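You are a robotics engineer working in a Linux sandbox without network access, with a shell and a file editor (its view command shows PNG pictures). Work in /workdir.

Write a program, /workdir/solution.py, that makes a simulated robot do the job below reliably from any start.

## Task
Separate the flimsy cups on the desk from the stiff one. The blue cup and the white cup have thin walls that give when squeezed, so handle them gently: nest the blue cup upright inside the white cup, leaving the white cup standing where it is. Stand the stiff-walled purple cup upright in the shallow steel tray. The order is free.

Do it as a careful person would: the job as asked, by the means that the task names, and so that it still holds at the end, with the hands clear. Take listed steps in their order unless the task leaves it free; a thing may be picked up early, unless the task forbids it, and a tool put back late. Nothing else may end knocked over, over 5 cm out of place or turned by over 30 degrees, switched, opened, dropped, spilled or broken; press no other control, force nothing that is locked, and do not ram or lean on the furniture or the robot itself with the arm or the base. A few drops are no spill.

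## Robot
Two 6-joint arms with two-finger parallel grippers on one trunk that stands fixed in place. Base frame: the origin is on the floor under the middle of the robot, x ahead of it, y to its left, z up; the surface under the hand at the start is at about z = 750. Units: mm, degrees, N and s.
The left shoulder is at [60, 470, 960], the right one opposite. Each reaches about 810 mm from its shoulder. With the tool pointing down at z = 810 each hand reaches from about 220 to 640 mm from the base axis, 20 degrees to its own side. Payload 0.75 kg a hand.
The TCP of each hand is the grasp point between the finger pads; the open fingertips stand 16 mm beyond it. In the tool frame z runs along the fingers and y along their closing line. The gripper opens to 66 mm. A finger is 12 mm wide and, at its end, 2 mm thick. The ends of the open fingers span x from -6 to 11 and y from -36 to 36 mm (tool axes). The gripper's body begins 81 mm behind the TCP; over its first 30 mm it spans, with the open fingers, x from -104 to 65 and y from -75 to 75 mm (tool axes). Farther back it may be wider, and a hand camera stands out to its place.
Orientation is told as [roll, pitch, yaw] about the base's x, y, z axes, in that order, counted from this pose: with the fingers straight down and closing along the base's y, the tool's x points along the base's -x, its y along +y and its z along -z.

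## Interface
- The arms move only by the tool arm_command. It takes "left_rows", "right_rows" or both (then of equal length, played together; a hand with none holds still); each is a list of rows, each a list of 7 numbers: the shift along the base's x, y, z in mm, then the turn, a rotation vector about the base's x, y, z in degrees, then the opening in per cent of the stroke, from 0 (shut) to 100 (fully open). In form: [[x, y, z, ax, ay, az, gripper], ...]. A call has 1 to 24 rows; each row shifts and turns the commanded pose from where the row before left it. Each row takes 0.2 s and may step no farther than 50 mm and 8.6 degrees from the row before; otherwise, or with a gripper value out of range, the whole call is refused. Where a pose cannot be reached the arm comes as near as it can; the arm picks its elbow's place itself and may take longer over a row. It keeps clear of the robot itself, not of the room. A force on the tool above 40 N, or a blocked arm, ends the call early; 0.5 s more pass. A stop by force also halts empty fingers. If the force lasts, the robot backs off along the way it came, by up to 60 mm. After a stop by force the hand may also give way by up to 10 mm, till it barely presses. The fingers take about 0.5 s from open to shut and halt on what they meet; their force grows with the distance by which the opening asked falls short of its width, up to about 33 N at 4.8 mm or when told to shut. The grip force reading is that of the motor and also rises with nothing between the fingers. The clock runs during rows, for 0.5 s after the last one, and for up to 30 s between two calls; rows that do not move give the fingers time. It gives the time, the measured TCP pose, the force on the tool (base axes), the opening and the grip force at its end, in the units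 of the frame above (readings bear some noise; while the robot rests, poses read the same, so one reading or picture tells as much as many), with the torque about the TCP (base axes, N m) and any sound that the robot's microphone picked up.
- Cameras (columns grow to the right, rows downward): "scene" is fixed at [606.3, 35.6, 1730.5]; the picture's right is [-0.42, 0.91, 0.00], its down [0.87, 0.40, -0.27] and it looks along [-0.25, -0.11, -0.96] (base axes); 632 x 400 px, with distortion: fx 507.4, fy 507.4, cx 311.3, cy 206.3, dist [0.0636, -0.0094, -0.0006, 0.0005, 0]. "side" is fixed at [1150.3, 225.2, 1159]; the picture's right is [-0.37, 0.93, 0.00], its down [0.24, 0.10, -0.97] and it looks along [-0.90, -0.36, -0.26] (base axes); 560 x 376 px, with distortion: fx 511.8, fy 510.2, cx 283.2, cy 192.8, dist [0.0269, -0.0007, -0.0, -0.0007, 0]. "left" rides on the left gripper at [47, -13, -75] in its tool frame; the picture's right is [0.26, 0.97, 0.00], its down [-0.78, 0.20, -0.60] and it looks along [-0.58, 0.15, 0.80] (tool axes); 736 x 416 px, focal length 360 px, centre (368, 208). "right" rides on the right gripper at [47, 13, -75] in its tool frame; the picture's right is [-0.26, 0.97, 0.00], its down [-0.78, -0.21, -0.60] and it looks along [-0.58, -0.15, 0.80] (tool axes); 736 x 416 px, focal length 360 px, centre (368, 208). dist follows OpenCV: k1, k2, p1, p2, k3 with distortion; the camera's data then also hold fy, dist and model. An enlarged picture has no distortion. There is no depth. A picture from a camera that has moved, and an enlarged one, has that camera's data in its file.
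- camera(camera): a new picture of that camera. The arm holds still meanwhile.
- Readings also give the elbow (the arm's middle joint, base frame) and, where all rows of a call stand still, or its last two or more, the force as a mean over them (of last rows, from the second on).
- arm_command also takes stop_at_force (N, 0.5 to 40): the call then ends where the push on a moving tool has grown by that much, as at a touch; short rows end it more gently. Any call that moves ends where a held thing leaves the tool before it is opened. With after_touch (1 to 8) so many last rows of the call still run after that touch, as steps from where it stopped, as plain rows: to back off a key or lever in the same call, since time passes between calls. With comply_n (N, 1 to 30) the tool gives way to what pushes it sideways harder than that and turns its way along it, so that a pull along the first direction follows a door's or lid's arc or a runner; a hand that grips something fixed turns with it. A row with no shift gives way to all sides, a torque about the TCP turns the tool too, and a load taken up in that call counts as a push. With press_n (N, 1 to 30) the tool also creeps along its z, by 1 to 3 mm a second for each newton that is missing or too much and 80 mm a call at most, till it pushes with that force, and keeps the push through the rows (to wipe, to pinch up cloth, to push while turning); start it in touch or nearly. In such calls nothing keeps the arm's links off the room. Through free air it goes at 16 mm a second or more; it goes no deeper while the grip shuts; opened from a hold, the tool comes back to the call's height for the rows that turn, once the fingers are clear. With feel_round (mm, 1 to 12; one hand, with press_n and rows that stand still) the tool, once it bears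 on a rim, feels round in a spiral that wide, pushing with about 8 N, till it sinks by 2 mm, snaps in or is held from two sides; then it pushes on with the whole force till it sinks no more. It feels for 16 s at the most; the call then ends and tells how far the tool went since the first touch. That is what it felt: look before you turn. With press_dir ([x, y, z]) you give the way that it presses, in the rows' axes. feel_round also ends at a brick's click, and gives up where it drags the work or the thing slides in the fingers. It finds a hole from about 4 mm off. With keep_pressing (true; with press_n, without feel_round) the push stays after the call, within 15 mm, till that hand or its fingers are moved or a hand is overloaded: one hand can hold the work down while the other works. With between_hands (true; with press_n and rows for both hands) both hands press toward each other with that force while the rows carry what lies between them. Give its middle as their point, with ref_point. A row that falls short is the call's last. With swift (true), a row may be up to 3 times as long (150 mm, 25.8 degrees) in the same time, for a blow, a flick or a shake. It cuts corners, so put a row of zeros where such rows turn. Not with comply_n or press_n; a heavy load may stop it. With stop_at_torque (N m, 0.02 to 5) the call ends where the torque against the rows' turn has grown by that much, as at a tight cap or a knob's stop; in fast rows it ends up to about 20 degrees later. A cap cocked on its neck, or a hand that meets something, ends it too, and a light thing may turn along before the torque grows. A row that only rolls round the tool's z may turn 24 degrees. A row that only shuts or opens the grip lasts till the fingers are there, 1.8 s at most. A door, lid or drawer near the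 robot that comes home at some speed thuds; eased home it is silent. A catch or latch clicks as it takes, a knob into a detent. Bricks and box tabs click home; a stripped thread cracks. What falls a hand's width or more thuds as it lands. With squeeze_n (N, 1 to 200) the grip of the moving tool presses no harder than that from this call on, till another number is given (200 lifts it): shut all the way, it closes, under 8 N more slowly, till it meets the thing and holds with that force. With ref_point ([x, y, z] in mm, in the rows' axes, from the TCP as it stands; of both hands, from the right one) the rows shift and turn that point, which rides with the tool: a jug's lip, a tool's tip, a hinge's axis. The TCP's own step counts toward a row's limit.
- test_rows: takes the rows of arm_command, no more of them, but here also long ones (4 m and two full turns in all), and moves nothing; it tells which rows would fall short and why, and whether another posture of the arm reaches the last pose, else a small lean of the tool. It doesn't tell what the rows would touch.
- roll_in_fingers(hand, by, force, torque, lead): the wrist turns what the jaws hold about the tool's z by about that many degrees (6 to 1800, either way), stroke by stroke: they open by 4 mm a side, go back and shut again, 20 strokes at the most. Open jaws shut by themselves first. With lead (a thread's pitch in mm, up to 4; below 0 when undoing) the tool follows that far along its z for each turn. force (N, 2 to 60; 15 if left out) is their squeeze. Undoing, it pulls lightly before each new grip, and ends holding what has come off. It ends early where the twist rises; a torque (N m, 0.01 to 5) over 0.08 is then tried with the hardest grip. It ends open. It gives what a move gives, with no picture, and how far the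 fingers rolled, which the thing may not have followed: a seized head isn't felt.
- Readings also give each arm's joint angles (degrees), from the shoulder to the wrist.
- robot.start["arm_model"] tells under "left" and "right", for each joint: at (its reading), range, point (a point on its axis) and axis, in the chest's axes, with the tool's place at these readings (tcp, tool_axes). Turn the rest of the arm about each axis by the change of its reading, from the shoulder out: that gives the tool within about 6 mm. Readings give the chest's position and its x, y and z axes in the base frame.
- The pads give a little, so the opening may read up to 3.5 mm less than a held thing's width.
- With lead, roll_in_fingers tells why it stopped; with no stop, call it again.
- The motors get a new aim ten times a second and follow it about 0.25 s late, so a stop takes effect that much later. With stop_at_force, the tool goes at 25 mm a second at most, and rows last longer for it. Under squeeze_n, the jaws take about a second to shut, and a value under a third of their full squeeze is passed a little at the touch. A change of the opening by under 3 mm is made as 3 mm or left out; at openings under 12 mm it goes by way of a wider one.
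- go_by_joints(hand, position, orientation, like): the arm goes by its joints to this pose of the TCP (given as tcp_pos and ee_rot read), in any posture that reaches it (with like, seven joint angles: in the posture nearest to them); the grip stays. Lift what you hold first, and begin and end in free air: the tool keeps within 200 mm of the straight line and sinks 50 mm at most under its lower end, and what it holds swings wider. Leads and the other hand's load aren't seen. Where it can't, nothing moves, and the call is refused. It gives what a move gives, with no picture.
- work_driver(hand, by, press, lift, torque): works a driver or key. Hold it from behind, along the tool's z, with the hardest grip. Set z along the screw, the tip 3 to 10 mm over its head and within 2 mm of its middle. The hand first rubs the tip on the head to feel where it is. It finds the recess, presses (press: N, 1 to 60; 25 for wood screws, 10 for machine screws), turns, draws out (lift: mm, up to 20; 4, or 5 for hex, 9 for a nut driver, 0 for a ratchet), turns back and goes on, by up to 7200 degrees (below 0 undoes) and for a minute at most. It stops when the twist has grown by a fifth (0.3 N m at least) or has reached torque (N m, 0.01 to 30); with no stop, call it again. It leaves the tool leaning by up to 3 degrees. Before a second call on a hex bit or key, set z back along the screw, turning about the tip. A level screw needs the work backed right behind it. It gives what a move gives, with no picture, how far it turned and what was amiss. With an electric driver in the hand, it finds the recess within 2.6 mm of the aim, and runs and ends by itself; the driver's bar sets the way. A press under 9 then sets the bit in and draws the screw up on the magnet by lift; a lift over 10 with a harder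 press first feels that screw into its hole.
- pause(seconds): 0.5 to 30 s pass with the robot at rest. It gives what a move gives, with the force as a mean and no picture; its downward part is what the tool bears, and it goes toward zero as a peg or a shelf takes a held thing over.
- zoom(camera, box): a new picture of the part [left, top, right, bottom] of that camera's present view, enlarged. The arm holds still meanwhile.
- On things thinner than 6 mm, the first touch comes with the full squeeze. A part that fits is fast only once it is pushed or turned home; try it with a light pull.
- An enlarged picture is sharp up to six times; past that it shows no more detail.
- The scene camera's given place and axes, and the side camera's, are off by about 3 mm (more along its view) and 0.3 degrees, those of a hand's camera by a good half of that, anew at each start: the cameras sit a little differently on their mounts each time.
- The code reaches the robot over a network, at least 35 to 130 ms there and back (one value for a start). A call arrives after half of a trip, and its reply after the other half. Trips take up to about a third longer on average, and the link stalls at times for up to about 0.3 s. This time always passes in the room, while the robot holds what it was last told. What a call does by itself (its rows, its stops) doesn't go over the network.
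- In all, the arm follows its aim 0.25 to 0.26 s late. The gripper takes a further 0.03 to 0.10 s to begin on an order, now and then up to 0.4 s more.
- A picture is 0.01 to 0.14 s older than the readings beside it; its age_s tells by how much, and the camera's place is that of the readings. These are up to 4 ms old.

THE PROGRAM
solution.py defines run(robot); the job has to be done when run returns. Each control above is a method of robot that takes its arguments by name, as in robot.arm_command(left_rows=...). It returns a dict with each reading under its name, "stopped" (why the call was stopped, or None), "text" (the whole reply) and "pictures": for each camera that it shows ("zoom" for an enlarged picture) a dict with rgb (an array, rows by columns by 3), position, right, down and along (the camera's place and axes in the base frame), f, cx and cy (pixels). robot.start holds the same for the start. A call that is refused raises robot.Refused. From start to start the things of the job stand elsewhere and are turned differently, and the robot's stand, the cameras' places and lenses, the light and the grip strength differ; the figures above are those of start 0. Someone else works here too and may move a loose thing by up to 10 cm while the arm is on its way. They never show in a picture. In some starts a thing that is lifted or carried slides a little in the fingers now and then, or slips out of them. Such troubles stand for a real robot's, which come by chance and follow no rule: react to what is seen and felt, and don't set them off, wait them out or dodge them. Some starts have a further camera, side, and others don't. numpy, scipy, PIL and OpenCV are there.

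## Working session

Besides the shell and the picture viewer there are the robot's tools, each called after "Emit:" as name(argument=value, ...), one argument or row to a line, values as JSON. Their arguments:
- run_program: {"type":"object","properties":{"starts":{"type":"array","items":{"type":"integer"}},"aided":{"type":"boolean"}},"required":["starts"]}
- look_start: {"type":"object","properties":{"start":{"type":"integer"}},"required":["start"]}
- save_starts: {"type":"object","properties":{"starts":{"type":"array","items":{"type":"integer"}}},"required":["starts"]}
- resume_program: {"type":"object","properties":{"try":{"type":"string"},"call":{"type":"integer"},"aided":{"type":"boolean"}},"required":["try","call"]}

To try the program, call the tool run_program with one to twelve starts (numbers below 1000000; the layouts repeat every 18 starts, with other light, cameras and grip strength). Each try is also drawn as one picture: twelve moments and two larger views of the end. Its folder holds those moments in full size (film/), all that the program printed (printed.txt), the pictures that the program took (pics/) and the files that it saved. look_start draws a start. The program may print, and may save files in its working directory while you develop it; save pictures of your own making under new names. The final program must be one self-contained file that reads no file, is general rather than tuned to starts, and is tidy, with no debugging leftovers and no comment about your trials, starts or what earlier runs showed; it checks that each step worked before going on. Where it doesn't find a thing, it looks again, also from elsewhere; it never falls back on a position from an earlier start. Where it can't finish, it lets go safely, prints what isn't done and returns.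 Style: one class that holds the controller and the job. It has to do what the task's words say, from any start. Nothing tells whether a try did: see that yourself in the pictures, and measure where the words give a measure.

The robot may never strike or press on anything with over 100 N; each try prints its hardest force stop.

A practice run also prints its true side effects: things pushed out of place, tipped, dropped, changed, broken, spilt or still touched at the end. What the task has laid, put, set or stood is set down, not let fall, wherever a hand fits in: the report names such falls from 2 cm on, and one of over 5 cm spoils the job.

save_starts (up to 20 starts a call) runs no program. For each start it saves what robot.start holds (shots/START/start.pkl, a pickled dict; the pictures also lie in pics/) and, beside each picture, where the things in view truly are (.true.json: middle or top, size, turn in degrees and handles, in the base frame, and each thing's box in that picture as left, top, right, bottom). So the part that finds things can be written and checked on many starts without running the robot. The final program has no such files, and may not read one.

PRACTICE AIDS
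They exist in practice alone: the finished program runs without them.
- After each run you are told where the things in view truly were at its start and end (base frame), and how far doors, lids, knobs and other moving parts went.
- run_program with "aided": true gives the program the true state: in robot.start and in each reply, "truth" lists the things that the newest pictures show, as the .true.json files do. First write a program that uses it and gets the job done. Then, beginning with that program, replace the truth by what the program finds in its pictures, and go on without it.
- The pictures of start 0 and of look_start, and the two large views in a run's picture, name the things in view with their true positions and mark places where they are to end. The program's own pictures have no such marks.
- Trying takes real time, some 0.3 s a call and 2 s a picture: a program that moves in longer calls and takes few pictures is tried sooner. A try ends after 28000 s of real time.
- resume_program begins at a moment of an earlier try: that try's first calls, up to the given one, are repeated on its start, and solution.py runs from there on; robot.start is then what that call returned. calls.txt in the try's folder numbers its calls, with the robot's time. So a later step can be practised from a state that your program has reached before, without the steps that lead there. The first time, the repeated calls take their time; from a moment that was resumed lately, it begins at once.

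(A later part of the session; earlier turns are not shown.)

Emit:
resume_program(
  try="033_start402",
  call=92,
  aided=true,
)

```text
start 402: the program ran to its end; ended at 117 s after 15 calls; force stops 0; side effects: cup is still touched; picture: runs/035_start402/film.png
truly, at the start (base frame, mm): rinse cup middle [673.0, -156.0, 793.0], turned 163.0 degrees; rinse cup middle [519.0, -176.0, 793.0], turned -83.0 degrees; mixer cup middle [514.0, 263.0, 788.0], turned -102.0 degrees; instrument tray top [357.0, 90.0, 753.0], turned -76.0 degrees; instrument tray middle [357.0, 90.0, 759.0], turned -76.0 degrees; safety glasses middle [531.0, -721.0, 770.0], turned 114.0 degrees
truly, at the end (base frame, mm): rinse cup middle [683.0, -152.0, 890.0], turned 155.0 degrees; rinse cup middle [519.0, -176.0, 793.0], turned -83.0 degrees; mixer cup middle [367.0, 93.0, 792.0], turned -122.0 degrees; instrument tray top [357.0, 90.0, 753.0], turned -76.0 degrees; instrument tray middle [357.0, 90.0, 759.0], turned -76.0 degrees; treatment plan sheet middle [606.0, -451.0, 750.0], its own corners [[486.0, -587.0, 750.0], [695.0, -610.0, 751.0], [727.0, -315.0, 751.0], [518.0, -292.0, 750.0]], 100% lying open; pen middle [739.0, 127.0, 755.0], turned -21.0 degrees; desk phone zero key middle [684.0, 347.0, 781.0], slid to -0.0 (shut 0.0, open 2.0)
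truly, parts that move: desk phone zero key slides from 0 (shut) to 2 (open) mm: -0 at the start, -0 to -0 on the way, -0 at the end
10 | 4.9/10.5 z793 t1 | 4.9/10.1 z913 t1 | 4.9/10.3 z830 t1 | 4.2/8.5 z893 t4 | 4.2/7.6 z826 t4 | 4.2/7.7 z890 t3
```

Emit:
resume_program(
  try="033_start402",
  call=92,
  aided=true,
)

```text
start 402: the program ran to its end; ended at 116 s after 15 calls; force stops 0; side effects: cup is still touched; picture: runs/036_start402/film.png
truly, at the start (base frame, mm): rinse cup middle [673.0, -156.0, 793.0], turned 163.0 degrees; rinse cup middle [519.0, -176.0, 793.0], turned -83.0 degrees; mixer cup middle [514.0, 263.0, 788.0], turned -102.0 degrees; instrument tray top [357.0, 90.0, 753.0], turned -76.0 degrees; instrument tray middle [357.0, 90.0, 759.0], turned -76.0 degrees; safety glasses middle [531.0, -721.0, 770.0], turned 114.0 degrees
truly, at the end (base frame, mm): rinse cup middle [687.0, -147.0, 891.0], turned 156.0 degrees; rinse cup middle [519.0, -176.0, 793.0], turned -83.0 degrees; mixer cup middle [367.0, 93.0, 792.0], turned -122.0 degrees; instrument tray top [357.0, 90.0, 753.0], turned -76.0 degrees; instrument tray middle [357.0, 90.0, 759.0], turned -76.0 degrees; treatment plan sheet middle [606.0, -451.0, 750.0], its own corners [[486.0, -587.0, 750.0], [695.0, -610.0, 751.0], [727.0, -315.0, 751.0], [518.0, -292.0, 750.0]], 100% lying open; pen middle [739.0, 127.0, 755.0], turned -21.0 degrees; desk phone zero key middle [684.0, 347.0, 781.0], slid to -0.0 (shut 0.0, open 2.0)
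truly, parts that move: desk phone zero key slides from 0 (shut) to 2 (open) mm: -0 at the start, -0 to -0 on the way, -0 at the end
200 | 4.2/33.3 z794 t2 | 3.8/32.9 z910 t3 | 3.8/33.1 z834 t3 | 3.5/33.6 z897 t4 | 2.4/32.8 z827 t9 | 2.4/32.9 z891 t9
```

```bash
cd /workdir && cat prelude.py && cat dev.py && cat sm.sh && wc job.py && sed -n 1,330p job.py
```

```text
import os,re
from job import *
import job
MODE='moved'
def go(S,p,R,tr):
    s=S[0]; n=int(re.findall(r'start(\d+)',os.getcwd())[-1]); rng=np.random.default_rng(n)
    if MODE in('drop','upturn'):
        kind='blue' if n%2 else 'purple'
        s.clear_hands(); s.survey()
        a,b=s.things[kind],s.seat(kind)
        pl=plan_carry(kind,pinches,a,b,s.others(kind)); s.pick(pl)
        f=rng.uniform(0,0.5 if kind=='blue' else 0.9)
        pl.end=frame((b-a)[:3,3]*[f,f,0])@pl.start
        s.carry(pl); h=s.pose(pl.hand)
        s.swing(pl.hand,raised(h,25)@frame(axes=turn(rng.uniform(-1,1,3)*[25,25,10])))
        s.arms[pl.hand].plan=None
        s.set_jaws(pl.hand,40); s.robot.pause(seconds=2); s.set_jaws(pl.hand,40); p('DROPPED',tr())
    if MODE=='upturn':
        s.clear_hands(); s.survey(); a=s.things[kind]
        if tilt(a)>60:
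            P=[plan_carry(kind,straddles,fallen(kind,q,0,180),a,s.others(kind)) for q in s.free_spots(kind)]
            pl=min(P,key=lambda x:x.cost); pl.start,pl.end=pl.end,pl.start; p('upturn cost',pl.cost)
            if pl.cost<130:
                try: s.pick(pl); s.carry(pl); s.move(pl.hand,pl.end@pl.grip,pace=10); s.let_go(pl); p('DROPPED upturned',tr())
                except RuntimeError: pass
    if MODE=='moved':
        done=set(); C=job.CupSorter
        def shift(k):
            a=rng.uniform(0,6.28); d=rng.choice([12,22,35,70]); p('DROPPED moved',k,d); return frame([d*np.cos(a),d*np.sin(a),0])
        nc,pk=C.next_carry,C.pick
        def next_carry(s,k):
            if k not in done and n%3<2:
                done.add(k); w=JOBS[k] if n%3 else k; s.things[w]=shift(w)@s.things[w]
            return nc(s,k)
        def pick(s,pl):
            pk(s,pl)
            if pl.kind not in done:
                done.add(pl.kind); w=JOBS[pl.kind]; f=shift(w); s.things[w]=f@s.things[w]; pl.end=f@pl.end
        C.next_carry,C.pick=next_carry,pick
    if MODE=='blind':
        C=job.CupSorter; ins=C.inspect; hid=list(NAMES)[n%4]; p('DROPPED blind',hid)
        def inspect(s,c,k,g,sp):
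            if c=='scene' and k==hid and (k in('tray','white') or not any(a.plan and a.plan.kind==k for a in s.arms.values()) and k not in seen):
                return SimpleNamespace(share=0,hits=0,pose=g)
            if c=='scene': seen.add(k)
            return ins(s,c,k,g,sp)
        seen=set(); C.inspect=inspect
import sys; sys.path.insert(0,'/workdir')
import pickle,cv2,numpy as np,traceback,shutil
import job
from job import *
np.set_printoptions(precision=1,suppress=True,linewidth=220)
def run(robot):
    shutil.copy('/workdir/job.py','job_copy.py')
    L=open('log.txt','w'); rec=[]; S=[None]; last={'truth':robot.start.get('truth')}
    def p(*a): print(f"{S[0].readings['time']:6.1f}" if S[0] else '',*a,file=L,flush=True)
    def truth():
        T=last['truth'] or []; out={}; cups=[t for t in T if t['name']=='rinse cup']
        for n,t in zip(('blue','white'),cups): out[n if len(cups)==2 else 'rinse']=t
        for t in T:
            if t['name']=='mixer cup': out['purple']=t
            if t['name']=='instrument tray' and 'centre' in t: out['tray']=t
        return out
    shown={}
    def tr():
        s=''
        for k,t in truth().items():
            x=f"{k[0].upper()}{[int(c) for c in t['centre']]}t{t['tilt']}y{int(t.get('yaw',0))} "
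            if shown.get(k)!=x: s+=x; shown[k]=x
        return s
    class R:
        start=robot.start; Refused=robot.Refused; n=0
        def __getattr__(s,name):
            def f(**k):
                r=getattr(robot,name)(**k); R.n+=1
                if r.get('truth'): last['truth']=r['truth']; known.update(truth())
                if r.get('stopped'): p('STOP',R.n,r['stopped'])
                x=[x for x in r['text'].split('\n') if name=='arm_command' and not x.startswith(('left','right','chest','time','stop'))]
                if x: p('TEXT',x)
                return r
            return f
    mv=job.make_view
    def make_view(pic):
        v=mv(pic); v.pic=pic; return v
    job.make_view=make_view
    se=job.search
    def search(view,kind,pose,pivot,spread):
        f=se(view,kind,pose,pivot,spread); n=len(rec)
        pic=dict(view.pic); pic['rgb']=cv2.imencode('.png',pic['rgb'])[1]
        rec.append(dict(hidden=view.hidden_below,pic=pic,vpose=view.pose,kind=kind,pose=pose,pivot=pivot,spread=spread,truth=truth(),found=f.pose,share=f.share,things=dict(S[0].things)))
        im=view.pic['rgb'][:,:,::-1].copy()
        for T,col in ((pose,(0,160,255)),(f.pose,(0,255,0))):
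            for q in outline(view,kind,T).pixels[::1 if T is f.pose else 3]:
                if abs(q).max()<3000: cv2.circle(im,(int(q[0]*16),int(q[1]*16)),16,col,-1,cv2.LINE_AA,4)
        cv2.imwrite(f'f{n:02d}_{kind}.jpg',im)
        p(f'  f{n:02d} c{R.n}',kind,'step',f.step,f'hits {f.hits:.0f} share {f.share:.2f} mid',middle(kind,f.pose),f'tilt {tilt(f.pose):.1f}',tr())
        return f
    job.search=search
    def wrap(name,after):
        g=getattr(job.CupSorter,name)
        def f(s,*a,**k):
            try: r=g(s,*a,**k)
            except RuntimeError as e: p(name,'RAISED',e,tr()); raise
            after(s,r,*a,**k); return r
        setattr(job.CupSorter,name,f)
    mo=lambda nm:lambda s,r,h,goal,*a,**k:p(nm,f'c{R.n}',h[0],goal[:3,3],'err',s.pose(h)[:3,3]-goal[:3,3],'q',np.round(s.joints(h)).astype(int),'op',s.readings[h+'_opening'],s.readings[h+'_grasp_force'],tr())
    wrap('move',mo('move')); wrap('swing',mo('swing'))
    wrap('set_jaws',lambda s,r,h,o,**k:p('jaws',h[0],o,s.readings[h+'_opening'],s.readings[h+'_grasp_force'],tr()))
    wrap('calibrate',lambda s,r,h,*a,**k:p('  cal',h[0],a,r,s.arms[h].error))
    known={}
    def rel(s,r,pl):
        k=pl.kind; b=JOBS[k]
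        if k not in known or b not in known or b not in s.things: return ''
        t=np.array(known[k]['centre'])-known[b]['centre']
        return 'true',t,'ERR',middle(k,r)-middle(b,s.things[b])-t
    wrap('watch',lambda s,r,pl,*a,**kw:p('  WATCH',pl.kind,middle(pl.kind,r),round(tilt(r),1),'grip',pl.grip[:3,3],*rel(s,r,pl)))
    wrap('transfer',lambda s,r,k,*a:p('TRANSFER ok',k))
    wrap('next_carry',lambda s,r,k:p('PLAN',k,r[1],r[0].hand,'side',r[0].hold.side,'lean %.0f cost %.0f'%(180-tilt(r[0].grip),r[0].cost),middle(k,r[0].start),r[0].start[:3,2],'->',middle(k,r[0].end),r[0].end[:3,2]))
    wrap('find',lambda s,r,c,k,*a,**kw:p('find',c,k,r,(middle(k,s.things[k]),round(tilt(s.things[k]))) if k in s.things else ''))
    S[0]=job.CupSorter(R())
    try:
        import prelude; prelude.go(S,p,R,tr); S[0].run()
    except Exception: p(traceback.format_exc()); raise
    finally: pickle.dump(rec,open('log.pkl','wb'))
for d in "$@"; do echo "== $d"; grep -E "DROPPED|PLAN|jaws|transfer RAISED|STOP|Trace|Error" $d/log.txt | sed 's/the commanded pose.*one//; s/(the readings.*stop)//; s/  */ /g' | cut -c1-170 | head -${N:-14}; done
  946  6432 50748 job.py
"""Stand the purple cup in the steel tray and nest the blue cup in the white one.

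The cups are wider than the jaws, so a hand takes one by pinching its wall at the rim. The scene camera finds the
things, each hand camera shows how far its arm's readings are off, and the free hand watches the other set a cup down.
Poses are 4 x 4 matrices in the base frame; a thing's origin is the middle of its rim, with z out of its mouth.
"""
from itertools import product
from types import SimpleNamespace

import cv2
import numpy as np
from numpy.linalg import inv, norm
from scipy.spatial.distance import cdist
from scipy.spatial.transform import Rotation

DESK = 750.0
WORK_X, WORK_Y = (230.0, 850.0), (-560.0, 560.0)
CUPS = {
    "blue": SimpleNamespace(rim=34.8, foot=24.6, height=85.0, squeeze=5),
    "white": SimpleNamespace(rim=34.8, foot=24.6, height=85.0, squeeze=5),
    "purple": SimpleNamespace(rim=39.8, foot=33.6, height=75.0, squeeze=20),
}
LIP = 1.3
TRAY = SimpleNamespace(length=196.0, width=116.0, height=18.0)  # inside its rim
JOBS = {"purple": "tray", "blue": "white"}
NAMES = {"tray": "steel tray", **{kind: kind + " cup" for kind in CUPS}}
SCALE_ERROR = {"blue": 0.005, "purple": 0.007, "white": 0.015, "tray": 0.015}  # of a distance judged by size
SEAT = {"desk": 0.0, "tray": 3.0, "white": 33.0}  # height above the desk of the foot of a cup that stands on or in each
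MOUTH = {"desk": 15.0, "tray": 15.0, "white": 52.0}  # how far above its seat that foot has to be lined up
PLAY = {"desk": 12.0, "tray": 10.0, "white": 4.5}  # how far off the middle it may go in

SHOULDER = {"left": np.array([60.0, 470.0, 960.0]), "right": np.array([60.0, -470.0, 960.0])}
INWARD, OTHER = {"left": -1, "right": 1}, {"left": "right", "right": "left"}
SHELF = SimpleNamespace(front=195.0, top=843.0)  # the part of the trunk that bears the arms
UPPER_ARM, FOREARM, HAND = np.array([60.0, 0.0, 300.0]), 300.0, 200.0
FLANGE = np.array([[0.0, 0.0, 1.0], [0.0, 1.0, 0.0], [-1.0, 0.0, 0.0]])
FINGERS_DOWN = np.diag([-1.0, 1.0, -1.0])
FINGER = SimpleNamespace(tip=np.array([1.0, 0.0, 16.0]), width=11.0, flare=11.5)
GRIPPER = np.array([*product((-104, -50, 0, 35), (-75, -25, 25, 75), [-81]), *product([65], (-35, 0, 35), (-65, -110)),
                    *product((-30, 30), (-30, 30), (-150, -200)), *product([0], (-18, 18), (-40, -5))], float)
EASY_JOINTS = np.array([[-110, -60, 48, -80, 25, -110], [110, 62, 150, 80, 110, 110]])
DEAD_BAND = np.array([0.15, 1.15, 0.3, 0.25, 0.3, 0.2])  # degrees by which friction makes each joint trail its aim
MOST_SAG = 3.5
READING_ERROR = np.array([5, 5, 3, 1.5, 1, 1.2, 3, 2.5, 2.5])  # spread of the arm's shift (mm) and joint offsets (degrees)
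READING_DRIFT = np.array([1, 1, 1, 0.2, 0.3, 0.3, 0.8, 0.5, 0.5])  # how much these change in a move
STANDING = np.array([8, 8, 4, 0.1, 0.1, 3])  # spread (mm, degrees) of a standing thing's pose round a guess
FALLEN, HELD = np.array([5, 5, 5, 7, 7, 7]), np.array([10, 10, 10, 6, 6, 0.1])
CROOKED = 15  # degrees of tilt from which a held cup is righted well above its place
HARDEST_PLAN, TRIES = 120, 9
UP, ALL_ROUND = np.array([0.0, 0.0, 1.0]), range(0, 360, 15)


# ---------------------------------------------------------------- geometry

def rot(axes, degrees):
    return Rotation.from_euler(axes, degrees, degrees=True).as_matrix()


def turn(vector):
    return Rotation.from_rotvec(vector, degrees=True).as_matrix()


def turn_of(matrix):
    return Rotation.from_matrix(matrix[:3, :3]).as_rotvec(degrees=True)


def frame(place=(0, 0, 0), axes=np.eye(3)):
    pose = np.eye(4)
    pose[:3, :3], pose[:3, 3] = axes, place
    return pose


def apply(pose, points):
    return np.asarray(points) @ pose[:3, :3].T + pose[:3, 3]


def raised(pose, height):
    return frame(height * UP) @ pose


def tilt(pose):
    return np.degrees(np.arccos(np.clip(pose[2, 2], -1, 1)))


def apart(pose, other):
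    return norm(pose[:2, 3] - other[:2, 3])


def levelled(pose, height, eye):
    """The pose at a known height that lies on the same line of sight."""
    sight = pose[:3, 3] - eye
    return frame(sight * (height - pose[2, 3]) / sight[2]) @ pose


def nudge(step, pivot):
    """The motion that turns by step[3:] about the pivot and shifts by step[:3]."""
    axes = turn(step[3:])
    return frame(pivot - axes @ pivot + step[:3], axes)


def unit(vectors):
    return vectors / np.maximum(norm(vectors, axis=-1, keepdims=True), 1e-9)


def ring(count):
    angles = np.linspace(0, 2 * np.pi, count, endpoint=False)
    return np.c_[np.cos(angles), np.sin(angles), 0 * angles]


def eased(steps):
    """Shares of a way, slow at both ends, with no step longer than one of so many equal ones."""
    share = np.linspace(0, 1, int(np.ceil(1.5 * steps)) + 2)[1:]
    return share ** 2 * (3 - 2 * share)


def middle(kind, pose):
    return apply(pose, [0, 0, -CUPS.get(kind, TRAY).height / 2])


def rest_height(kind, pose):
    """The height of a thing's origin when, tilted as in this pose, it touches the desk."""
    if kind not in CUPS:
        return DESK + TRAY.height
    cup, sine = CUPS[kind], np.hypot(*pose[:2, 2])
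    return DESK + max(cup.rim * sine, cup.foot * sine + cup.height * pose[2, 2])


def top(kind, pose):
    """The height of a cup's highest point."""
    return pose[2, 3] + rest_height(kind, pose @ frame(axes=FINGERS_DOWN)) - DESK


def taper(kind):
    return np.degrees(np.arctan2(CUPS[kind].rim - CUPS[kind].foot, CUPS[kind].height))


def fallen(kind, place, heading, slant=None):
    """The pose of a cup with its middle over a place that leans toward a heading by some degrees, or else lies flat."""
    axes = rot("ZY", [heading, 90 - taper(kind) if slant is None else slant])
    pose = frame([*place[:2], 0], axes) @ frame(CUPS[kind].height / 2 * UP)
    return raised(pose, rest_height(kind, pose) - pose[2, 3])


def tool_pose(hand, joints):
    upper = rot("ZY", joints[:2])
    fore = upper @ rot("y", joints[2] - 90)
    flange = fore @ rot("XYX", joints[3:])
    return frame(SHOULDER[hand] + upper @ UPPER_ARM + FOREARM * fore[:, 0] + HAND * flange[:, 0], flange @ FLANGE)


def joint_angles(hand, pose):
    """Elbow-up joint angles for a tool pose, or for a list of them; out of reach, those of the nearly straight arm."""
    x, y, z = (pose[..., :3, 3] - HAND * pose[..., :3, 2] - SHOULDER[hand]).T
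    upper, offset = norm(UPPER_ARM), np.arctan2(UPPER_ARM[0], UPPER_ARM[2])
    bend = np.arccos(np.clip((x * x + y * y + z * z - upper ** 2 - FOREARM ** 2) / (2 * upper * FOREARM), -1, 0.97))
    lean = np.arctan2(np.hypot(x, y), z) - np.arctan2(FOREARM * np.sin(bend), upper + FOREARM * np.cos(bend))
    fore = rot("ZY", np.degrees([np.arctan2(y, x), lean + bend - np.pi / 2]).T)
    rest = FLANGE @ pose[..., :3, :3].swapaxes(-1, -2) @ fore
    roll, twist = np.arctan2(rest[..., 0, 1], -rest[..., 0, 2]), np.arctan2(rest[..., 1, 0], rest[..., 2, 0])
    pitch = np.arccos(np.clip(rest[..., 0, 0], -1, 1))
    return np.degrees([np.arctan2(y, x), lean - offset, bend + offset, roll, pitch, twist]).T


# ---------------------------------------------------------------- planning

def pinches(kind):
    """Holds with a cup's wall between the fingers. Their tool poses are in the cup's frame and lean toward its x."""
    cup = CUPS[kind]
    for side, lean in product((-1, 1), (-55, -45, -35, -25, *range(10, 56, 5))):
        slant, way = abs(lean), np.sign(lean)
        depth = np.interp(slant, (25, 55), (20, 13))
        behind, ahead = depth * np.tan(np.radians(slant + FINGER.flare)), FINGER.width * np.cos(np.radians(slant))
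        wall = frame([0, -side * (cup.rim - 3.5), 0], rot("x", side * taper(kind)))
        corner = frame([way * (behind - ahead) / 2, 0, -depth], rot("y", -lean) @ FINGERS_DOWN)
        grip = wall @ corner @ frame(-FINGER.tip - [way * FINGER.width / 2, 0, 0])
        looks = [raised(grip @ frame([0.3 * gap, 20 * side, -0.95 * gap]), 0.7 * max(slant - 30, 0)) for gap in (100, 60)]
        ready = raised(grip, 32)
        yield SimpleNamespace(grip=grip, looks=[*looks, ready], ready=ready, gape=40, slack=25, squeeze=cup.squeeze,
                              side=side, spins=ALL_ROUND, cost=slant / 2 + 10 * (way < 0))


def straddles(kind):
    """Holds across a fallen cup just above its foot, where it is narrowest and stiffest."""
    cup = CUPS[kind]
    radius = cup.foot + 14 * np.tan(np.radians(taper(kind)))
    depth = 5 if radius < 31 else -np.sqrt(radius ** 2 - 31 ** 2)
    for lean, twist in product(range(-40, 61, 10), (0, 180)):
        axes = rot("y", -90 - lean) @ FINGERS_DOWN @ rot("z", twist)
        grip = frame([depth, 0, 14 - cup.height], axes) @ frame(-FINGER.tip)
        ready = frame([-cup.rim - depth - 8, 0, 0]) @ grip
        looks = [frame([-10, 0, -cup.height / 2], axes) @ frame([28, 0, -gap]) for gap in (120, 90)]
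        yield SimpleNamespace(grip=grip, looks=looks, ready=ready, gape=100, slack=100, squeeze=cup.squeeze / 2,
                              side=0, spins=(0, -20, 20), cost=abs(lean) / 4)


def strain(hand, tools):
    """How many degrees each tool pose lies outside the postures in which the arm moves freely."""
    joints = joint_angles(hand, tools)
    return norm(joints - np.clip(joints, *EASY_JOINTS), axis=-1)


def crowding(points, things):
    """How far each set of points comes into the 25 mm of free air kept round the desk, the trunk and the cups."""
    gap = np.minimum(points[..., 2] - DESK - 10, np.maximum(points[..., 0] - SHELF.front, points[..., 2] - SHELF.top))
    for kind in CUPS.keys() & things.keys():
        cup, pose, sine = CUPS[kind], things[kind], np.hypot(*things[kind][:2, 2])
        beside = norm(points[..., :2] - middle(kind, pose)[:2], axis=-1) - np.hypot(cup.rim, sine * cup.height / 2)
        above = points[..., 2] - top(kind, pose)
        gap = np.minimum(gap, np.where((beside > 0) & (above > 0), np.hypot(beside, above), np.maximum(beside, above)))
    return np.maximum(25 - gap.min(-1), 0)


def easiest(hand, cups, spins, others, grips, stops=()):
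    """The cost of the handiest of some poses of a cup, spun about its axis, and that pose.

    The grips in which the tool may hold the cup and its stops on the way there are poses in the cup's frame."""
    cups = (np.array(cups)[:, None] @ [frame(axes=rot("z", angle)) for angle in spins]).reshape(-1, 4, 4)
    grasps, lifted = cups @ grips[0], np.concatenate([cups @ grip for grip in grips])
    lifted[:, 2, 3] = DESK + 190
    tools = np.concatenate([lifted] + [cups @ stop for stop in (*grips, *stops)])
    body = GRIPPER @ tools[:, :3, :3].swapaxes(1, 2) + tools[:, None, :3, 3]
    costs = (strain(hand, tools) ** 2 / 3 + crowding(body, others) ** 2 / 5).reshape(-1, len(cups)).max(0)
    costs += np.abs(joint_angles(hand, grasps)[:, [3, 5]]).sum(1) / 25
    return costs.min(), cups[costs.argmin()]


def plan_carry(kind, holds, start, end, others):
    """The easiest hand and hold that take a cup from one pose to another."""
    plans = []
    for hand, hold in product(SHOULDER, holds(kind)):
        spins = ALL_ROUND if tilt(start) > 150 else hold.spins
        taking, first = easiest(hand, [start], spins, others, [hold.grip], [hold.ready, *hold.looks])
        swung = [hold.grip @ frame(axes=rot("y", angle)) for angle in (0, -5, 5)]
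        leaving, last = easiest(hand, [end], hold.spins, others, swung)
        cost = hold.cost + 4 * (hold.side == -INWARD[hand]) + taking + leaving
        plans.append(SimpleNamespace(kind=kind, cost=cost, hand=hand, hold=hold, grip=hold.grip, start=first, end=last))
    return min(plans, key=lambda plan: plan.cost)


def plan_watch(hand, camera, spot, things, busy, bearing):
    """A tool pose whose camera looks aslant at a cup's rim, about along a bearing, clear of the other hand's poses."""
    target = spot - 30 * UP
    sight = camera[:3, :3] @ unit(np.array([0, -0.2, 1]))
    taken = np.concatenate([apply(pose, GRIPPER) for pose in busy])
    others = {name: pose for name, pose in things.items() if norm(pose[:2, 3] - spot[:2]) > 40}
    options = []
    for yaw, lean, distance in product(range(-30, 131, 10), (20, 28, 36), range(300, 581, 40)):
        axes = rot("ZY", [INWARD[hand] * yaw, -lean]) @ FINGERS_DOWN
        eye = target - distance * axes @ sight
        pose = frame(eye - axes @ camera[:3, 3], axes)
        body = apply(pose, GRIPPER)
        cost = strain(hand, pose) ** 2 / 3 + distance / 20 + abs(lean - 28) / 4 + abs(yaw - bearing) / 10
        cost += crowding(np.linspace([*spot[:2], DESK + 35], eye, 20), others) / 2
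        cost += max(170 - cdist(body, taken).min(), 0) ** 2 / 150
        cost += max(DESK + 170 - pose[2, 3], 0) + max(np.abs(body[:, 1]).max() - 440, 0)
        options.append((cost, pose))
    return min(options, key=lambda option: option[0])[1]


# ---------------------------------------------------------------- vision

def make_view(picture):
    """A picture as a pinhole view with brightness, blue-red and magenta-green channels relative to the desk."""
    rgb = picture["rgb"]
    focal = np.array([picture["f"], picture.get("fy", picture["f"])], float)
    centre = np.array([picture["cx"], picture["cy"]], float) - 0.5
    if picture.get("dist") is not None:
        lens = np.array([[focal[0], 0, centre[0]], [0, focal[1], centre[1]], [0, 0, 1]])
        rgb = cv2.undistort(rgb, lens, np.asarray(picture["dist"], float))
    image = cv2.GaussianBlur(rgb.astype(np.float32), (0, 0), 0.7)
    grey = image.mean(2)
    usable = image.max(2) < 250
    image /= np.maximum(np.median(image[usable & (grey >= np.percentile(grey[usable], 80))], axis=0), 1)
    red, green, blue = image.transpose(2, 0, 1)
    channels = np.dstack([image.mean(2), blue - red, (red + blue) / 2 - green])
    light, bluish, purplish = cv2.GaussianBlur(channels, (0, 0), 1.2).transpose(2, 0, 1)
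    dark = (light < 0.3) & (bluish < 0.1) & (purplish < 0.055)
    scale = light + 0.1
    purple = np.clip((purplish / scale - 0.03) / 0.04, 0, 1) * (bluish < 4 * purplish)
    masks = {"purple": purple,
             "blue": np.clip((bluish / scale - 0.15) / 0.15, 0, 1) * (1 - purple),
             "white": np.clip((-purplish / scale - 0.004) / 0.012, 0, 1) * (np.abs(bluish / scale) < 0.25)}
    u, _, vt = np.linalg.svd(np.array([picture["right"], picture["down"], picture["along"]], float).T)
    return SimpleNamespace(pose=frame(picture["position"], u @ vt), focal=focal, centre=centre, channels=channels, hidden_below=0.0,
                           dark=cv2.morphologyEx(dark.astype(np.float32), cv2.MORPH_OPEN, np.ones((3, 3))),
                           masks={k: np.where(dark, 0, 2 * m - 1).astype(np.float32) for k, m in masks.items()})


def project(view, points):
    local = (points - view.pose[:3, 3]) @ view.pose[:3, :3]
    return local[..., :2] / np.maximum(local[..., 2:], 1.0) * view.focal + view.centre


def sample(image, pixels, outside=0.0):
    pixels = pixels.astype(np.float32)
    return cv2.remap(image, pixels[..., 0], pixels[..., 1], cv2.INTER_LINEAR, borderValue=(outside,) * 4)


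def edges_in_sight(kind, eye):
    """Rows of point, direction, whether on the silhouette and whether on a cup's light lip, in the thing's frame."""
    if kind == "tray":
        x, y = TRAY.length / 2, TRAY.width / 2
        return np.array([[t, s * y, 0, 1, 0, 0, 0, 0] for s in (-1, 1) for t in np.linspace(15 - x, x - 15, 30)]
                        + [[s * x, t, 0, 0, 1, 0, 0, 0] for s in (-1, 1) for t in np.linspace(15 - y, y - 15, 18)])
    cup, out = CUPS[kind], ring(80)
    radius_at_eye = cup.rim + eye[2] * (cup.rim - cup.foot) / cup.height
    facing = out @ eye > radius_at_eye
    outer = facing != (eye[2] > 0)
    lip = ~outer | (kind == "white" and eye[2] > 0)
    rim = np.c_[(cup.rim - LIP / 2 * lip[:, None]) * out, np.cross(UP, out), outer, lip]
    foot = np.c_[cup.foot * out - cup.height * UP, np.cross(UP, out), np.tile([1, 0], (80, 1))]
    rows = [rim[facing | (eye[2] > 0)], foot[facing != (eye[2] < -cup.height)]]
    if abs(radius_at_eye) < np.hypot(*eye[:2]):
        for side in (-1, 1):
            angle = np.arctan2(eye[1], eye[0]) + side * np.arccos(radius_at_eye / np.hypot(*eye[:2]))
            way = np.array([np.cos(angle), np.sin(angle), 0.0])
            slant = (cup.foot - cup.rim) * way - cup.height * UP
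            rows.append([[*(cup.rim * way + share * slant), *unit(slant), 1, 0] for share in np.linspace(0.05, 0.95, 20)])
    return np.concatenate(rows)


def outline(view, kind, pose):
    """Points on a thing's visible edges, with their pixels and the way out across the edge in the picture."""
    rows = edges_in_sight(kind, apply(inv(pose), view.pose[:3, 3]))
    rows = rows[apply(pose, rows[:, :3])[:, 2] > view.hidden_below]
    points = apply(pose, rows[:, :3])
    pixels = project(view, points)
    normal = unit(project(view, apply(pose, rows[:, :3] + 0.5 * rows[:, 3:6])) - pixels)[:, ::-1] * [1, -1]
    normal *= np.where(((pixels - project(view, middle(kind, pose))) * normal).sum(1) < 0, -1, 1)[:, None]
    return SimpleNamespace(points=points, pixels=pixels, normal=normal, outer=rows[:, 6] > 0, lip=rows[:, 7] > 0)
```

```bash
cd /workdir && sed -n 330,660p job.py
```

```text
    return SimpleNamespace(points=points, pixels=pixels, normal=normal, outer=rows[:, 6] > 0, lip=rows[:, 7] > 0)


def find_edges(view, kind, pose, reach):
    """For the unhidden points of the outline: the way across it and how many pixels off the picture's edge is."""
    edge = outline(view, kind, pose)
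    points, normal = edge.points, edge.normal
    offsets = np.arange(-reach - 1, reach + 1.1, 0.5)
    line = edge.pixels[:, None] + offsets[:, None] * normal[:, None]
    band = [line + k * normal[:, None, ::-1] * [1, -1] for k in (-2, -1, 0, 1, 2)]
    inside, profile, outside = (np.mean([sample(view.channels, row + k * normal[:, None]) for row in band], axis=0)
                                for k in (-2.5, 0, 2.5))
    slope = np.gradient(profile, 0.5, axis=1)
    fading = -slope @ {"blue": [0, 2, 0], "purple": [0, 1, 5], "white": [0, -1, -6], "tray": [0, 0, 0]}[kind]
    ridge = (2 * profile - inside - outside)[..., 0] / 3
    strength = np.where(edge.lip[:, None], ridge, fading + np.abs(slope[..., 0]) * (kind in ("white", "tray")))
    free = np.max([sample(view.dark, line + k * normal[:, None], 1.0) for k in (-4, 0, 4)], axis=0) < 0.5
    before, here, after = strength[:, :-2], strength[:, 1:-1], strength[:, 2:]
    peak = (here > before) & (here >= after) & (here > 0.008) & free[:, 1:-1]
    merit = np.where(peak, np.sqrt(np.abs(here)) * np.exp(-(offsets[1:-1] / reach) ** 2), 0)
    best = np.arange(len(points)), merit.argmax(1)
    curve = np.minimum(before[best] - 2 * here[best] + after[best], -1e-9)
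    miss = offsets[1:-1][best[1]] + np.clip(0.25 * (before[best] - after[best]) / curve, -0.25, 0.25)
    weight = np.where(merit[best] > 0, np.clip(here[best] / 0.03, 0, 1), 0)
    shown = free[:, len(offsets) // 2]
    return points[shown], normal[shown], miss[shown], weight[shown]


def fit(view, kind, pose, pivot, spread, step):
    """From a first guess of it, the nudge of about the given spread that lays a thing's outline on the picture's edges."""
    prior = np.diag(1.0 / np.square(2 * spread))
    for reach in (12, 8, 6, 4, 3, 3, 2, 2):
        motion = nudge(step, pivot)
        points, normal, miss, weight = find_edges(view, kind, motion @ pose, reach)
        pixels, home = project(view, points), apply(inv(motion), points)
        slopes = np.array([((project(view, apply(nudge(step + d, pivot), home)) - pixels) * normal).sum(1) / 0.01
                           for d in 0.01 * np.eye(6)]).T
        change = np.zeros(6)
        for _ in range(4):
            trust = 0.3 * weight / (1 + ((miss - slopes @ change) / (0.35 * reach)) ** 2) ** 2
            knowledge = slopes.T @ (trust[:, None] * slopes)
            change = np.linalg.solve(knowledge + prior, slopes.T @ (trust * miss) - prior @ step)
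        step = step + change
    hits = np.sum(weight * (np.abs(miss) < 1.2))
    sight = np.r_[pose[:3, 3] - view.pose[:3, 3], 0, 0, 0]
    caution = inv(np.eye(6) + knowledge @ (np.outer(sight, sight) * SCALE_ERROR[kind] ** 2 + np.diag([0.5, 0.5, 0.5, 0, 0, 0])))
    return SimpleNamespace(pose=nudge(step, pivot) @ pose, step=step, hits=hits, share=hits / max(len(points), 40),
                           knowledge=caution @ knowledge, evidence=caution @ (knowledge + prior) @ step)


def colour_of(view, kind, pose):
    """Which of the cups' colours fills most of a cup's outline."""
    pixels = outline(view, kind, pose).pixels
    inside = pixels.mean(0) + np.array([0.4, 0.8])[:, None, None] * (pixels - pixels.mean(0))
    return next((colour for colour in ("blue", "purple") if sample(view.masks[colour], inside).mean() > 0), "white")


def search(view, kind, pose, pivot, spread):
    """The best fit of a thing near a pose: trial nudges are sifted by colour and blurred edges, then fitted."""
    drawn, centre = outline(view, kind, pose), middle(kind, pose)
    edge, normal, rim = drawn.points[::2], drawn.normal[::2], drawn.points[drawn.outer][::3]
    probes = np.concatenate([edge] + [centre + k * (rim - centre) for k in (0.5, 0.9, 1.1, 1.3)])
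    blur = min(1.2 * view.focal[0] / norm(centre - view.pose[:3, 3]), 6)
    slope = blur * np.dstack(np.gradient(cv2.GaussianBlur(view.channels[..., 0], (0, 0), blur))[::-1])
    slope = np.float32(slope / (norm(slope, axis=2, keepdims=True) + 0.005))
    dice, starts = np.random.default_rng(0), [np.zeros(6)]
    for colour_weight in {"tray": [0], "white": [0.3]}.get(kind, [1.5, 0.3]):
        steps = 1.3 * spread * dice.normal(size=(6000, 6))
        for scatter in (0.3, 0.15, 0.08, 0.0):
            pixels = project(view, (probes - pivot) @ turn(steps[:, 3:]).transpose(0, 2, 1) + pivot + steps[:, None, :3])
            scores = np.square((sample(slope, pixels[:, :len(edge)]) * normal).sum(2)).mean(1)
            if colour_weight:
                colour = sample(view.masks[kind], pixels[:, len(edge):]) * np.repeat([1, 1, -1, -1], len(rim))
                scores += colour_weight * colour.mean(1)
            best = steps[np.argsort(0.004 * np.square(steps / spread).sum(1) - scores)[:40]]
            steps = np.r_[best, np.repeat(best, 30, axis=0) + scatter * spread * dice.normal(size=(1200, 6))]
        starts += [best.mean(0), *best[:3]]
    fits = [fit(view, kind, pose, pivot, spread, step) for step in starts]
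    found = max(fits, key=lambda found: found.hits - 0.5 * np.square(found.step / spread).sum())
    if kind in CUPS and colour_of(view, kind, found.pose) != kind:
        found.share = 0.0
    return found


def best_apart(scores, places, count=4):
    """Indices of the best scores whose places lie well apart."""
    scores, chosen = np.array(scores), []
    for _ in range(count):
        chosen.append(scores.argmax())
        scores[norm(places - places[chosen[-1]], axis=1) < 50] = -np.inf
    return chosen


def cup_guesses(view, kind):
    """Likely poses of a standing cup: round patches of its colour or, for the white one, of the shade in its hollow."""
    cup = CUPS[kind]
    places = np.array(list(product(np.arange(*WORK_X, 5), np.arange(*WORK_Y, 5), [DESK + cup.height])))
    cue = np.maximum(view.masks[kind], 0)
    if kind == "white":
        cue = np.minimum(1 - view.channels[..., 0], 0.5) * (np.maximum(view.masks["blue"], view.masks["purple"]) <= 0)
    pixels = [project(view, places[:, None] + k * cup.rim * ring(16)) for k in (0.3, 0.75, 1.25)]
    core, wall, around = (sample(cue, circle) for circle in pixels)
    scores = core.mean(1) + wall.mean(1) - around.mean(1) - np.quantile(around, 0.8, axis=1)
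    scores -= 0.5 * sample(view.dark, pixels[1], 1.0).mean(1)
    return [frame(places[i]) for i in best_apart(scores, places) if scores[i] > 0.1]


def fallen_guesses(view, kind, place):
    """Likely poses of a lying or leaning cup: those near a place whose outline best fits the coloured patch there."""
    shifts = np.array(list(product(range(-36, 37, 4), range(-36, 37, 4), [0])))
    scores, poses = [], []
    for heading, slant in [*product(ALL_ROUND, [None]), *product(range(0, 360, 30), (20, 40, 70, 100))]:
        pose = fallen(kind, place, heading, slant)
        drawn, centre = outline(view, kind, pose), middle(kind, pose)
        rim = drawn.points[drawn.outer] - centre
        fill = sum(np.sign(1 - k) * sample(view.masks[kind], project(view, shifts[:, None] + centre + k * rim)).mean(1)
                   for k in (0.7, 0.9, 1.1, 1.3))
        scores.append(fill.max())
        poses.append(frame(shifts[fill.argmax()]) @ pose)
    return [poses[i] for i in best_apart(scores, 100 * np.array(poses)[:, :3, 2], 6) if scores[i] > 1]


def tray_guesses(view):
    """Likely poses of the tray: light rectangles of its size in a top view of the desk."""
    cell = 2.5
    grid = np.dstack([*np.mgrid[-240:240, -240:240] * cell, np.zeros((480, 480))])
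    long, wide = round((TRAY.length / 2 - 3) / cell), round((TRAY.width / 2 - 3) / cell)
    scores, poses = [], []
    for angle in range(0, 180, 4):
        pose = frame([np.mean(WORK_X), 0, DESK + TRAY.height], rot("z", angle))
        places = apply(pose, grid)
        light = sample(view.channels, project(view, places))[..., 0]
        dx, dy = np.square(np.gradient(np.log(light + 0.1)))
        lengthwise = (dy - dx) / (dx + dy + 0.04 ** 2)
        sides, ends = cv2.blur(lengthwise, (3, 2 * long - 10)), cv2.blur(-lengthwise, (2 * wide - 10, 3))
        rim = np.array([np.roll(sides, s * wide, 1) for s in (-1, 1)] + [np.roll(ends, s * long, 0) for s in (-1, 1)])
        bright = cv2.blur(np.float32(light > 0.35), (2 * wide - 8, 2 * long - 8))
        near = (WORK_X[0] < places[..., 0]) & (places[..., 0] < WORK_X[1])
        score = (rim.mean(0) + rim.min(0)) * np.minimum(1.5 * bright, 1) * near
        scores.append(score.max())
        poses.append(pose @ frame(grid.reshape(-1, 3)[score.argmax()]))
    return [poses[i] for i in best_apart(scores, np.array(poses)[:, :3, 3]) if scores[i] > 0.5]


def guesses(view, kind):
    """Poses in which to look for a thing, the likeliest first, each with its spread."""
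    standing = tray_guesses(view) if kind == "tray" else cup_guesses(view, kind)
    yield from ((pose, STANDING) for pose in standing)
    for patch in standing if kind in JOBS else []:
        place = levelled(patch, DESK + 40, view.pose[:3, 3])[:3, 3]
        yield fallen(kind, place, 0, 180), STANDING
        yield from ((pose, FALLEN) for pose in fallen_guesses(view, kind, place))


# ---------------------------------------------------------------- the robot and its job

class CupSorter:
    """Drives both arms through the job. A step that did not work raises RuntimeError."""

    def __init__(self, robot):
        self.robot, self.readings = robot, robot.start
        self.cameras = {name: make_view(robot.camera(camera=name)["pictures"][name]) for name in ("scene", *SHOULDER)}
        self.arms = {hand: SimpleNamespace(aim=self.joints(hand), sag=np.zeros(6), opening=100.0, plan=None, error=np.zeros(9),
                                           doubt=np.diag(READING_ERROR ** 2),
                                           camera=inv(self.read_pose(hand)) @ self.cameras[hand].pose) for hand in SHOULDER}
        self.things = {}

    # ------------------------------------------------------------ moving

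    def read_pose(self, hand):
        return frame(self.readings[hand + "_tcp_pos"], rot("xyz", self.readings[hand + "_ee_rot"]) @ FINGERS_DOWN)

    def joints(self, hand):
        return joint_angles(hand, self.read_pose(hand))

    def pose(self, hand, change=0.0):
        """Where the tool truly is, by the readings and what is known of their error."""
        error = self.arms[hand].error + change
        return frame(error[:3]) @ tool_pose(hand, self.joints(hand) + error[3:])

    def joints_for(self, hand, pose):
        """The joint readings at which the tool is truly at a pose."""
        error = self.arms[hand].error
        return joint_angles(hand, frame(-error[:3]) @ pose) - error[3:]

    def command(self, hand, steps, **options):
        arm = self.arms[hand]
        rows = [[*map(float, step), arm.opening] for step in steps]
        for first in range(0, len(rows), 24):
            self.readings = self.robot.arm_command(**{hand + "_rows": rows[first:first + 24]}, **options)
            if self.readings["stopped"]:
                arm.aim, arm.sag = self.joints(hand), np.zeros(6)
                raise RuntimeError(self.readings["stopped"])

    def follow(self, hand, path):
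        """Run through joint readings, aiming each joint ahead by its sag and its friction's dead band."""
        arm, start = self.arms[hand], self.joints(hand)
        passed, way, steps = start, np.zeros(6), []
        for joints in path:
            moving = np.abs(joints - passed) > 0.08
            way, passed = np.where(moving, np.sign(joints - passed), way), np.where(moving, joints, passed)
            before = tool_pose(hand, arm.aim)
            arm.aim = np.where(way != 0, joints + arm.sag + way * DEAD_BAND, arm.aim)
            after = tool_pose(hand, arm.aim)
            step = np.r_[after[:3, 3] - before[:3, 3], turn_of(after @ inv(before))]
            parts = int(max(norm(step[:3]) / 49, norm(step[3:]) / 8.4)) + 1
            steps += [step / parts] * parts
        self.command(hand, steps)
        end = self.joints(hand)
        lead = arm.aim - end
        arm.doubt = arm.doubt + np.diag(READING_DRIFT ** 2) * min(np.abs(end - start).max() / 10, 1)
        sag = np.where(np.abs(end - start) > 0.3, (arm.sag + lead - way * DEAD_BAND) / 2, arm.sag)
        arm.sag = np.clip(sag, lead - DEAD_BAND, lead + DEAD_BAND).clip(-MOST_SAG, MOST_SAG)

    def swing(self, hand, goal):
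        """Go to a pose through free air, by the joints, without letting the tool dip on the way."""
        start, end = self.joints(hand), self.joints_for(hand, goal)
        heights, path = [tool_pose(hand, joints)[2, 3] for joints in (start, end)], []
        for share in eased(np.abs((end - start) / [5, 5, 6, 8, 8, 8]).max()):
            joints = start + share * (end - start)
            pose = tool_pose(hand, joints)
            dip = max(np.interp(share, (0, 1), heights) - pose[2, 3], 0)
            path.append(np.r_[joint_angles(hand, raised(pose, dip))[:3], joints[3:]])
        self.follow(hand, path)

    def move(self, hand, goal, pace=30, within=np.inf):
        """Go straight to a pose, at so many mm a row, and try again while the tool rests farther off than asked."""
        if strain(hand, goal) > 22:
            raise RuntimeError(f"the {hand} hand cannot reach its goal")
        for _ in range(6):
            here = self.pose(hand)
            spin, shift = turn_of(goal @ inv(here)), goal[:3, 3] - here[:3, 3]
            wrist = shift - HAND * (goal[:3, 2] - here[:3, 2])
            shares = eased(max(norm(shift) / pace, norm(wrist) / pace, norm(spin) / 6))
            poses = [nudge(share * np.r_[wrist, spin], apply(here, [0, 0, -HAND])) @ here for share in shares]
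            self.follow(hand, [self.joints_for(hand, pose) for pose in poses])
            miss = norm((self.pose(hand)[:3, 3] - goal[:3, 3]) * [1, 1, 0.5])
            if miss < within or miss > 20:
                break
        if miss > max(within, 9):
            raise RuntimeError(f"the {hand} hand fell short of its goal")

    def set_jaws(self, hand, opening, **options):
        self.arms[hand].opening = float(opening)
        self.command(hand, np.zeros((3, 6)), **options)

    def park(self, hand, yaw=20):
        self.arms[hand].opening = 100.0
        self.swing(hand, tool_pose(hand, np.array([INWARD[hand] * yaw, -25, 108, 0, 97, 0])))

    # ------------------------------------------------------------ seeing

    def lens(self, camera):
        """A camera's whole field of view, from where the camera now truly is."""
        if camera in self.arms:
            self.cameras[camera].pose = self.pose(camera) @ self.arms[camera].camera
        return self.cameras[camera]

    def look(self, camera):
        view = make_view(self.robot.camera(camera=camera)["pictures"][camera])
        view.pose = self.lens(camera).pose
        return view

    def look_closely(self, camera, kind, pose, margin):
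        """An enlarged view of a thing with so many mm round it."""
        lens = self.lens(camera)
        size, pixels = np.array(lens.dark.shape[::-1]), outline(lens, kind, pose).pixels
        extent = np.ptp(pixels, axis=0) + 2 * margin * lens.focal / norm(pose[:3, 3] - lens.pose[:3, 3])
        part = size * np.clip(np.max(extent / size), 1 / 5, 1)
        corner = np.clip((pixels.min(0) + pixels.max(0) - part) / 2, 0, size - part)
        view = make_view(self.robot.zoom(camera=camera, box=[int(x) for x in (*corner, *(corner + part))])["pictures"]["zoom"])
        view.pose = lens.pose
        if kind == "blue" and "white" in self.things and apart(pose, self.things["white"]) < 25:
            view.hidden_below = min(self.things["white"][2, 3], pose[2, 3] - 20)
        return view

    def inspect(self, camera, kind, guess, spread):
        """The best fit of a thing near a guess, from a close look."""
        view = self.look_closely(camera, kind, guess, 12 + 2 * spread[0])
        return search(view, kind, guess, middle(kind, guess), spread)

    def find(self, camera, kind):
        """Look for a thing on the desk and note how it stands or lies; tell whether it was seen."""
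        whole, best, bar = self.look(camera), None, 0.56
        for guess, spread in guesses(whole, kind):
            found = self.inspect(camera, kind, guess, spread)
            merit = min(found.share, found.hits / 80)
            if merit > bar:
                best, bar = found.pose, merit + 0.08
            if merit > 0.7:
                break
        if best is None:
            return False
        eye = whole.pose[:3, 3] if camera == "scene" else best[:3, 3] + UP  # a hand's tilt is too unsure to go by
        pose = levelled(best, rest_height(kind, best), eye)
        heading = np.degrees(np.arctan2(pose[1, 2], pose[0, 2]))
        self.things[kind] = fallen(kind, middle(kind, pose), heading, tilt(pose)) if kind in CUPS else pose
        return True

    def calibrate(self, hand, kind, spread):
        """Learn the error of an arm's readings from how its camera sees a thing; tell whether that is in its place."""
        arm, thing, lens = self.arms[hand], self.things[kind], self.lens(hand)
        eye = lens.pose[:3, 3]
        if np.any(np.abs(project(lens, thing[:3, 3]) - lens.centre) > lens.centre):
            return False
        view = self.look_closely(hand, kind, thing, spread * (12 + norm(thing[:3, 3] - eye) / 8))
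        found = search(view, kind, thing, eye, spread * np.array([8, 8, 8, 3, 3, 3]))
        motions = [self.pose(hand) @ inv(self.pose(hand, 0.01 * change)) for change in np.eye(9)]
        slopes = np.array([np.r_[apply(motion, eye) - eye, turn_of(motion)] for motion in motions]).T / 0.01
        doubt = inv(inv(arm.doubt) + slopes.T @ found.knowledge @ slopes)
        change = doubt @ slopes.T @ found.evidence
        surprise = np.sqrt(change @ inv(arm.doubt) @ change)
        if found.share < 0.35 or found.hits < 30 or surprise > 6:
            return False
        arm.error, arm.doubt = arm.error + change, doubt
        return True

    def find_nest(self, white):
        """Note the blue cup as being in the white one if it shows raised where that, now hidden by it, stood."""
        self.things["white"] = white
        seat = self.seat("blue")
        found = self.inspect("scene", "blue", seat, STANDING)
        rise = found.pose[2, 3] - seat[2, 3]
        if found.share < 0.58 or rise < -14:
            del self.things["white"]
        elif rise > 14:
            self.things["blue"] = found.pose
        else:
            self.things["blue"] = levelled(found.pose, seat[2, 3], self.lens("scene").pose[:3, 3])
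            self.things["white"] = raised(self.things["blue"], -SEAT["white"])
```

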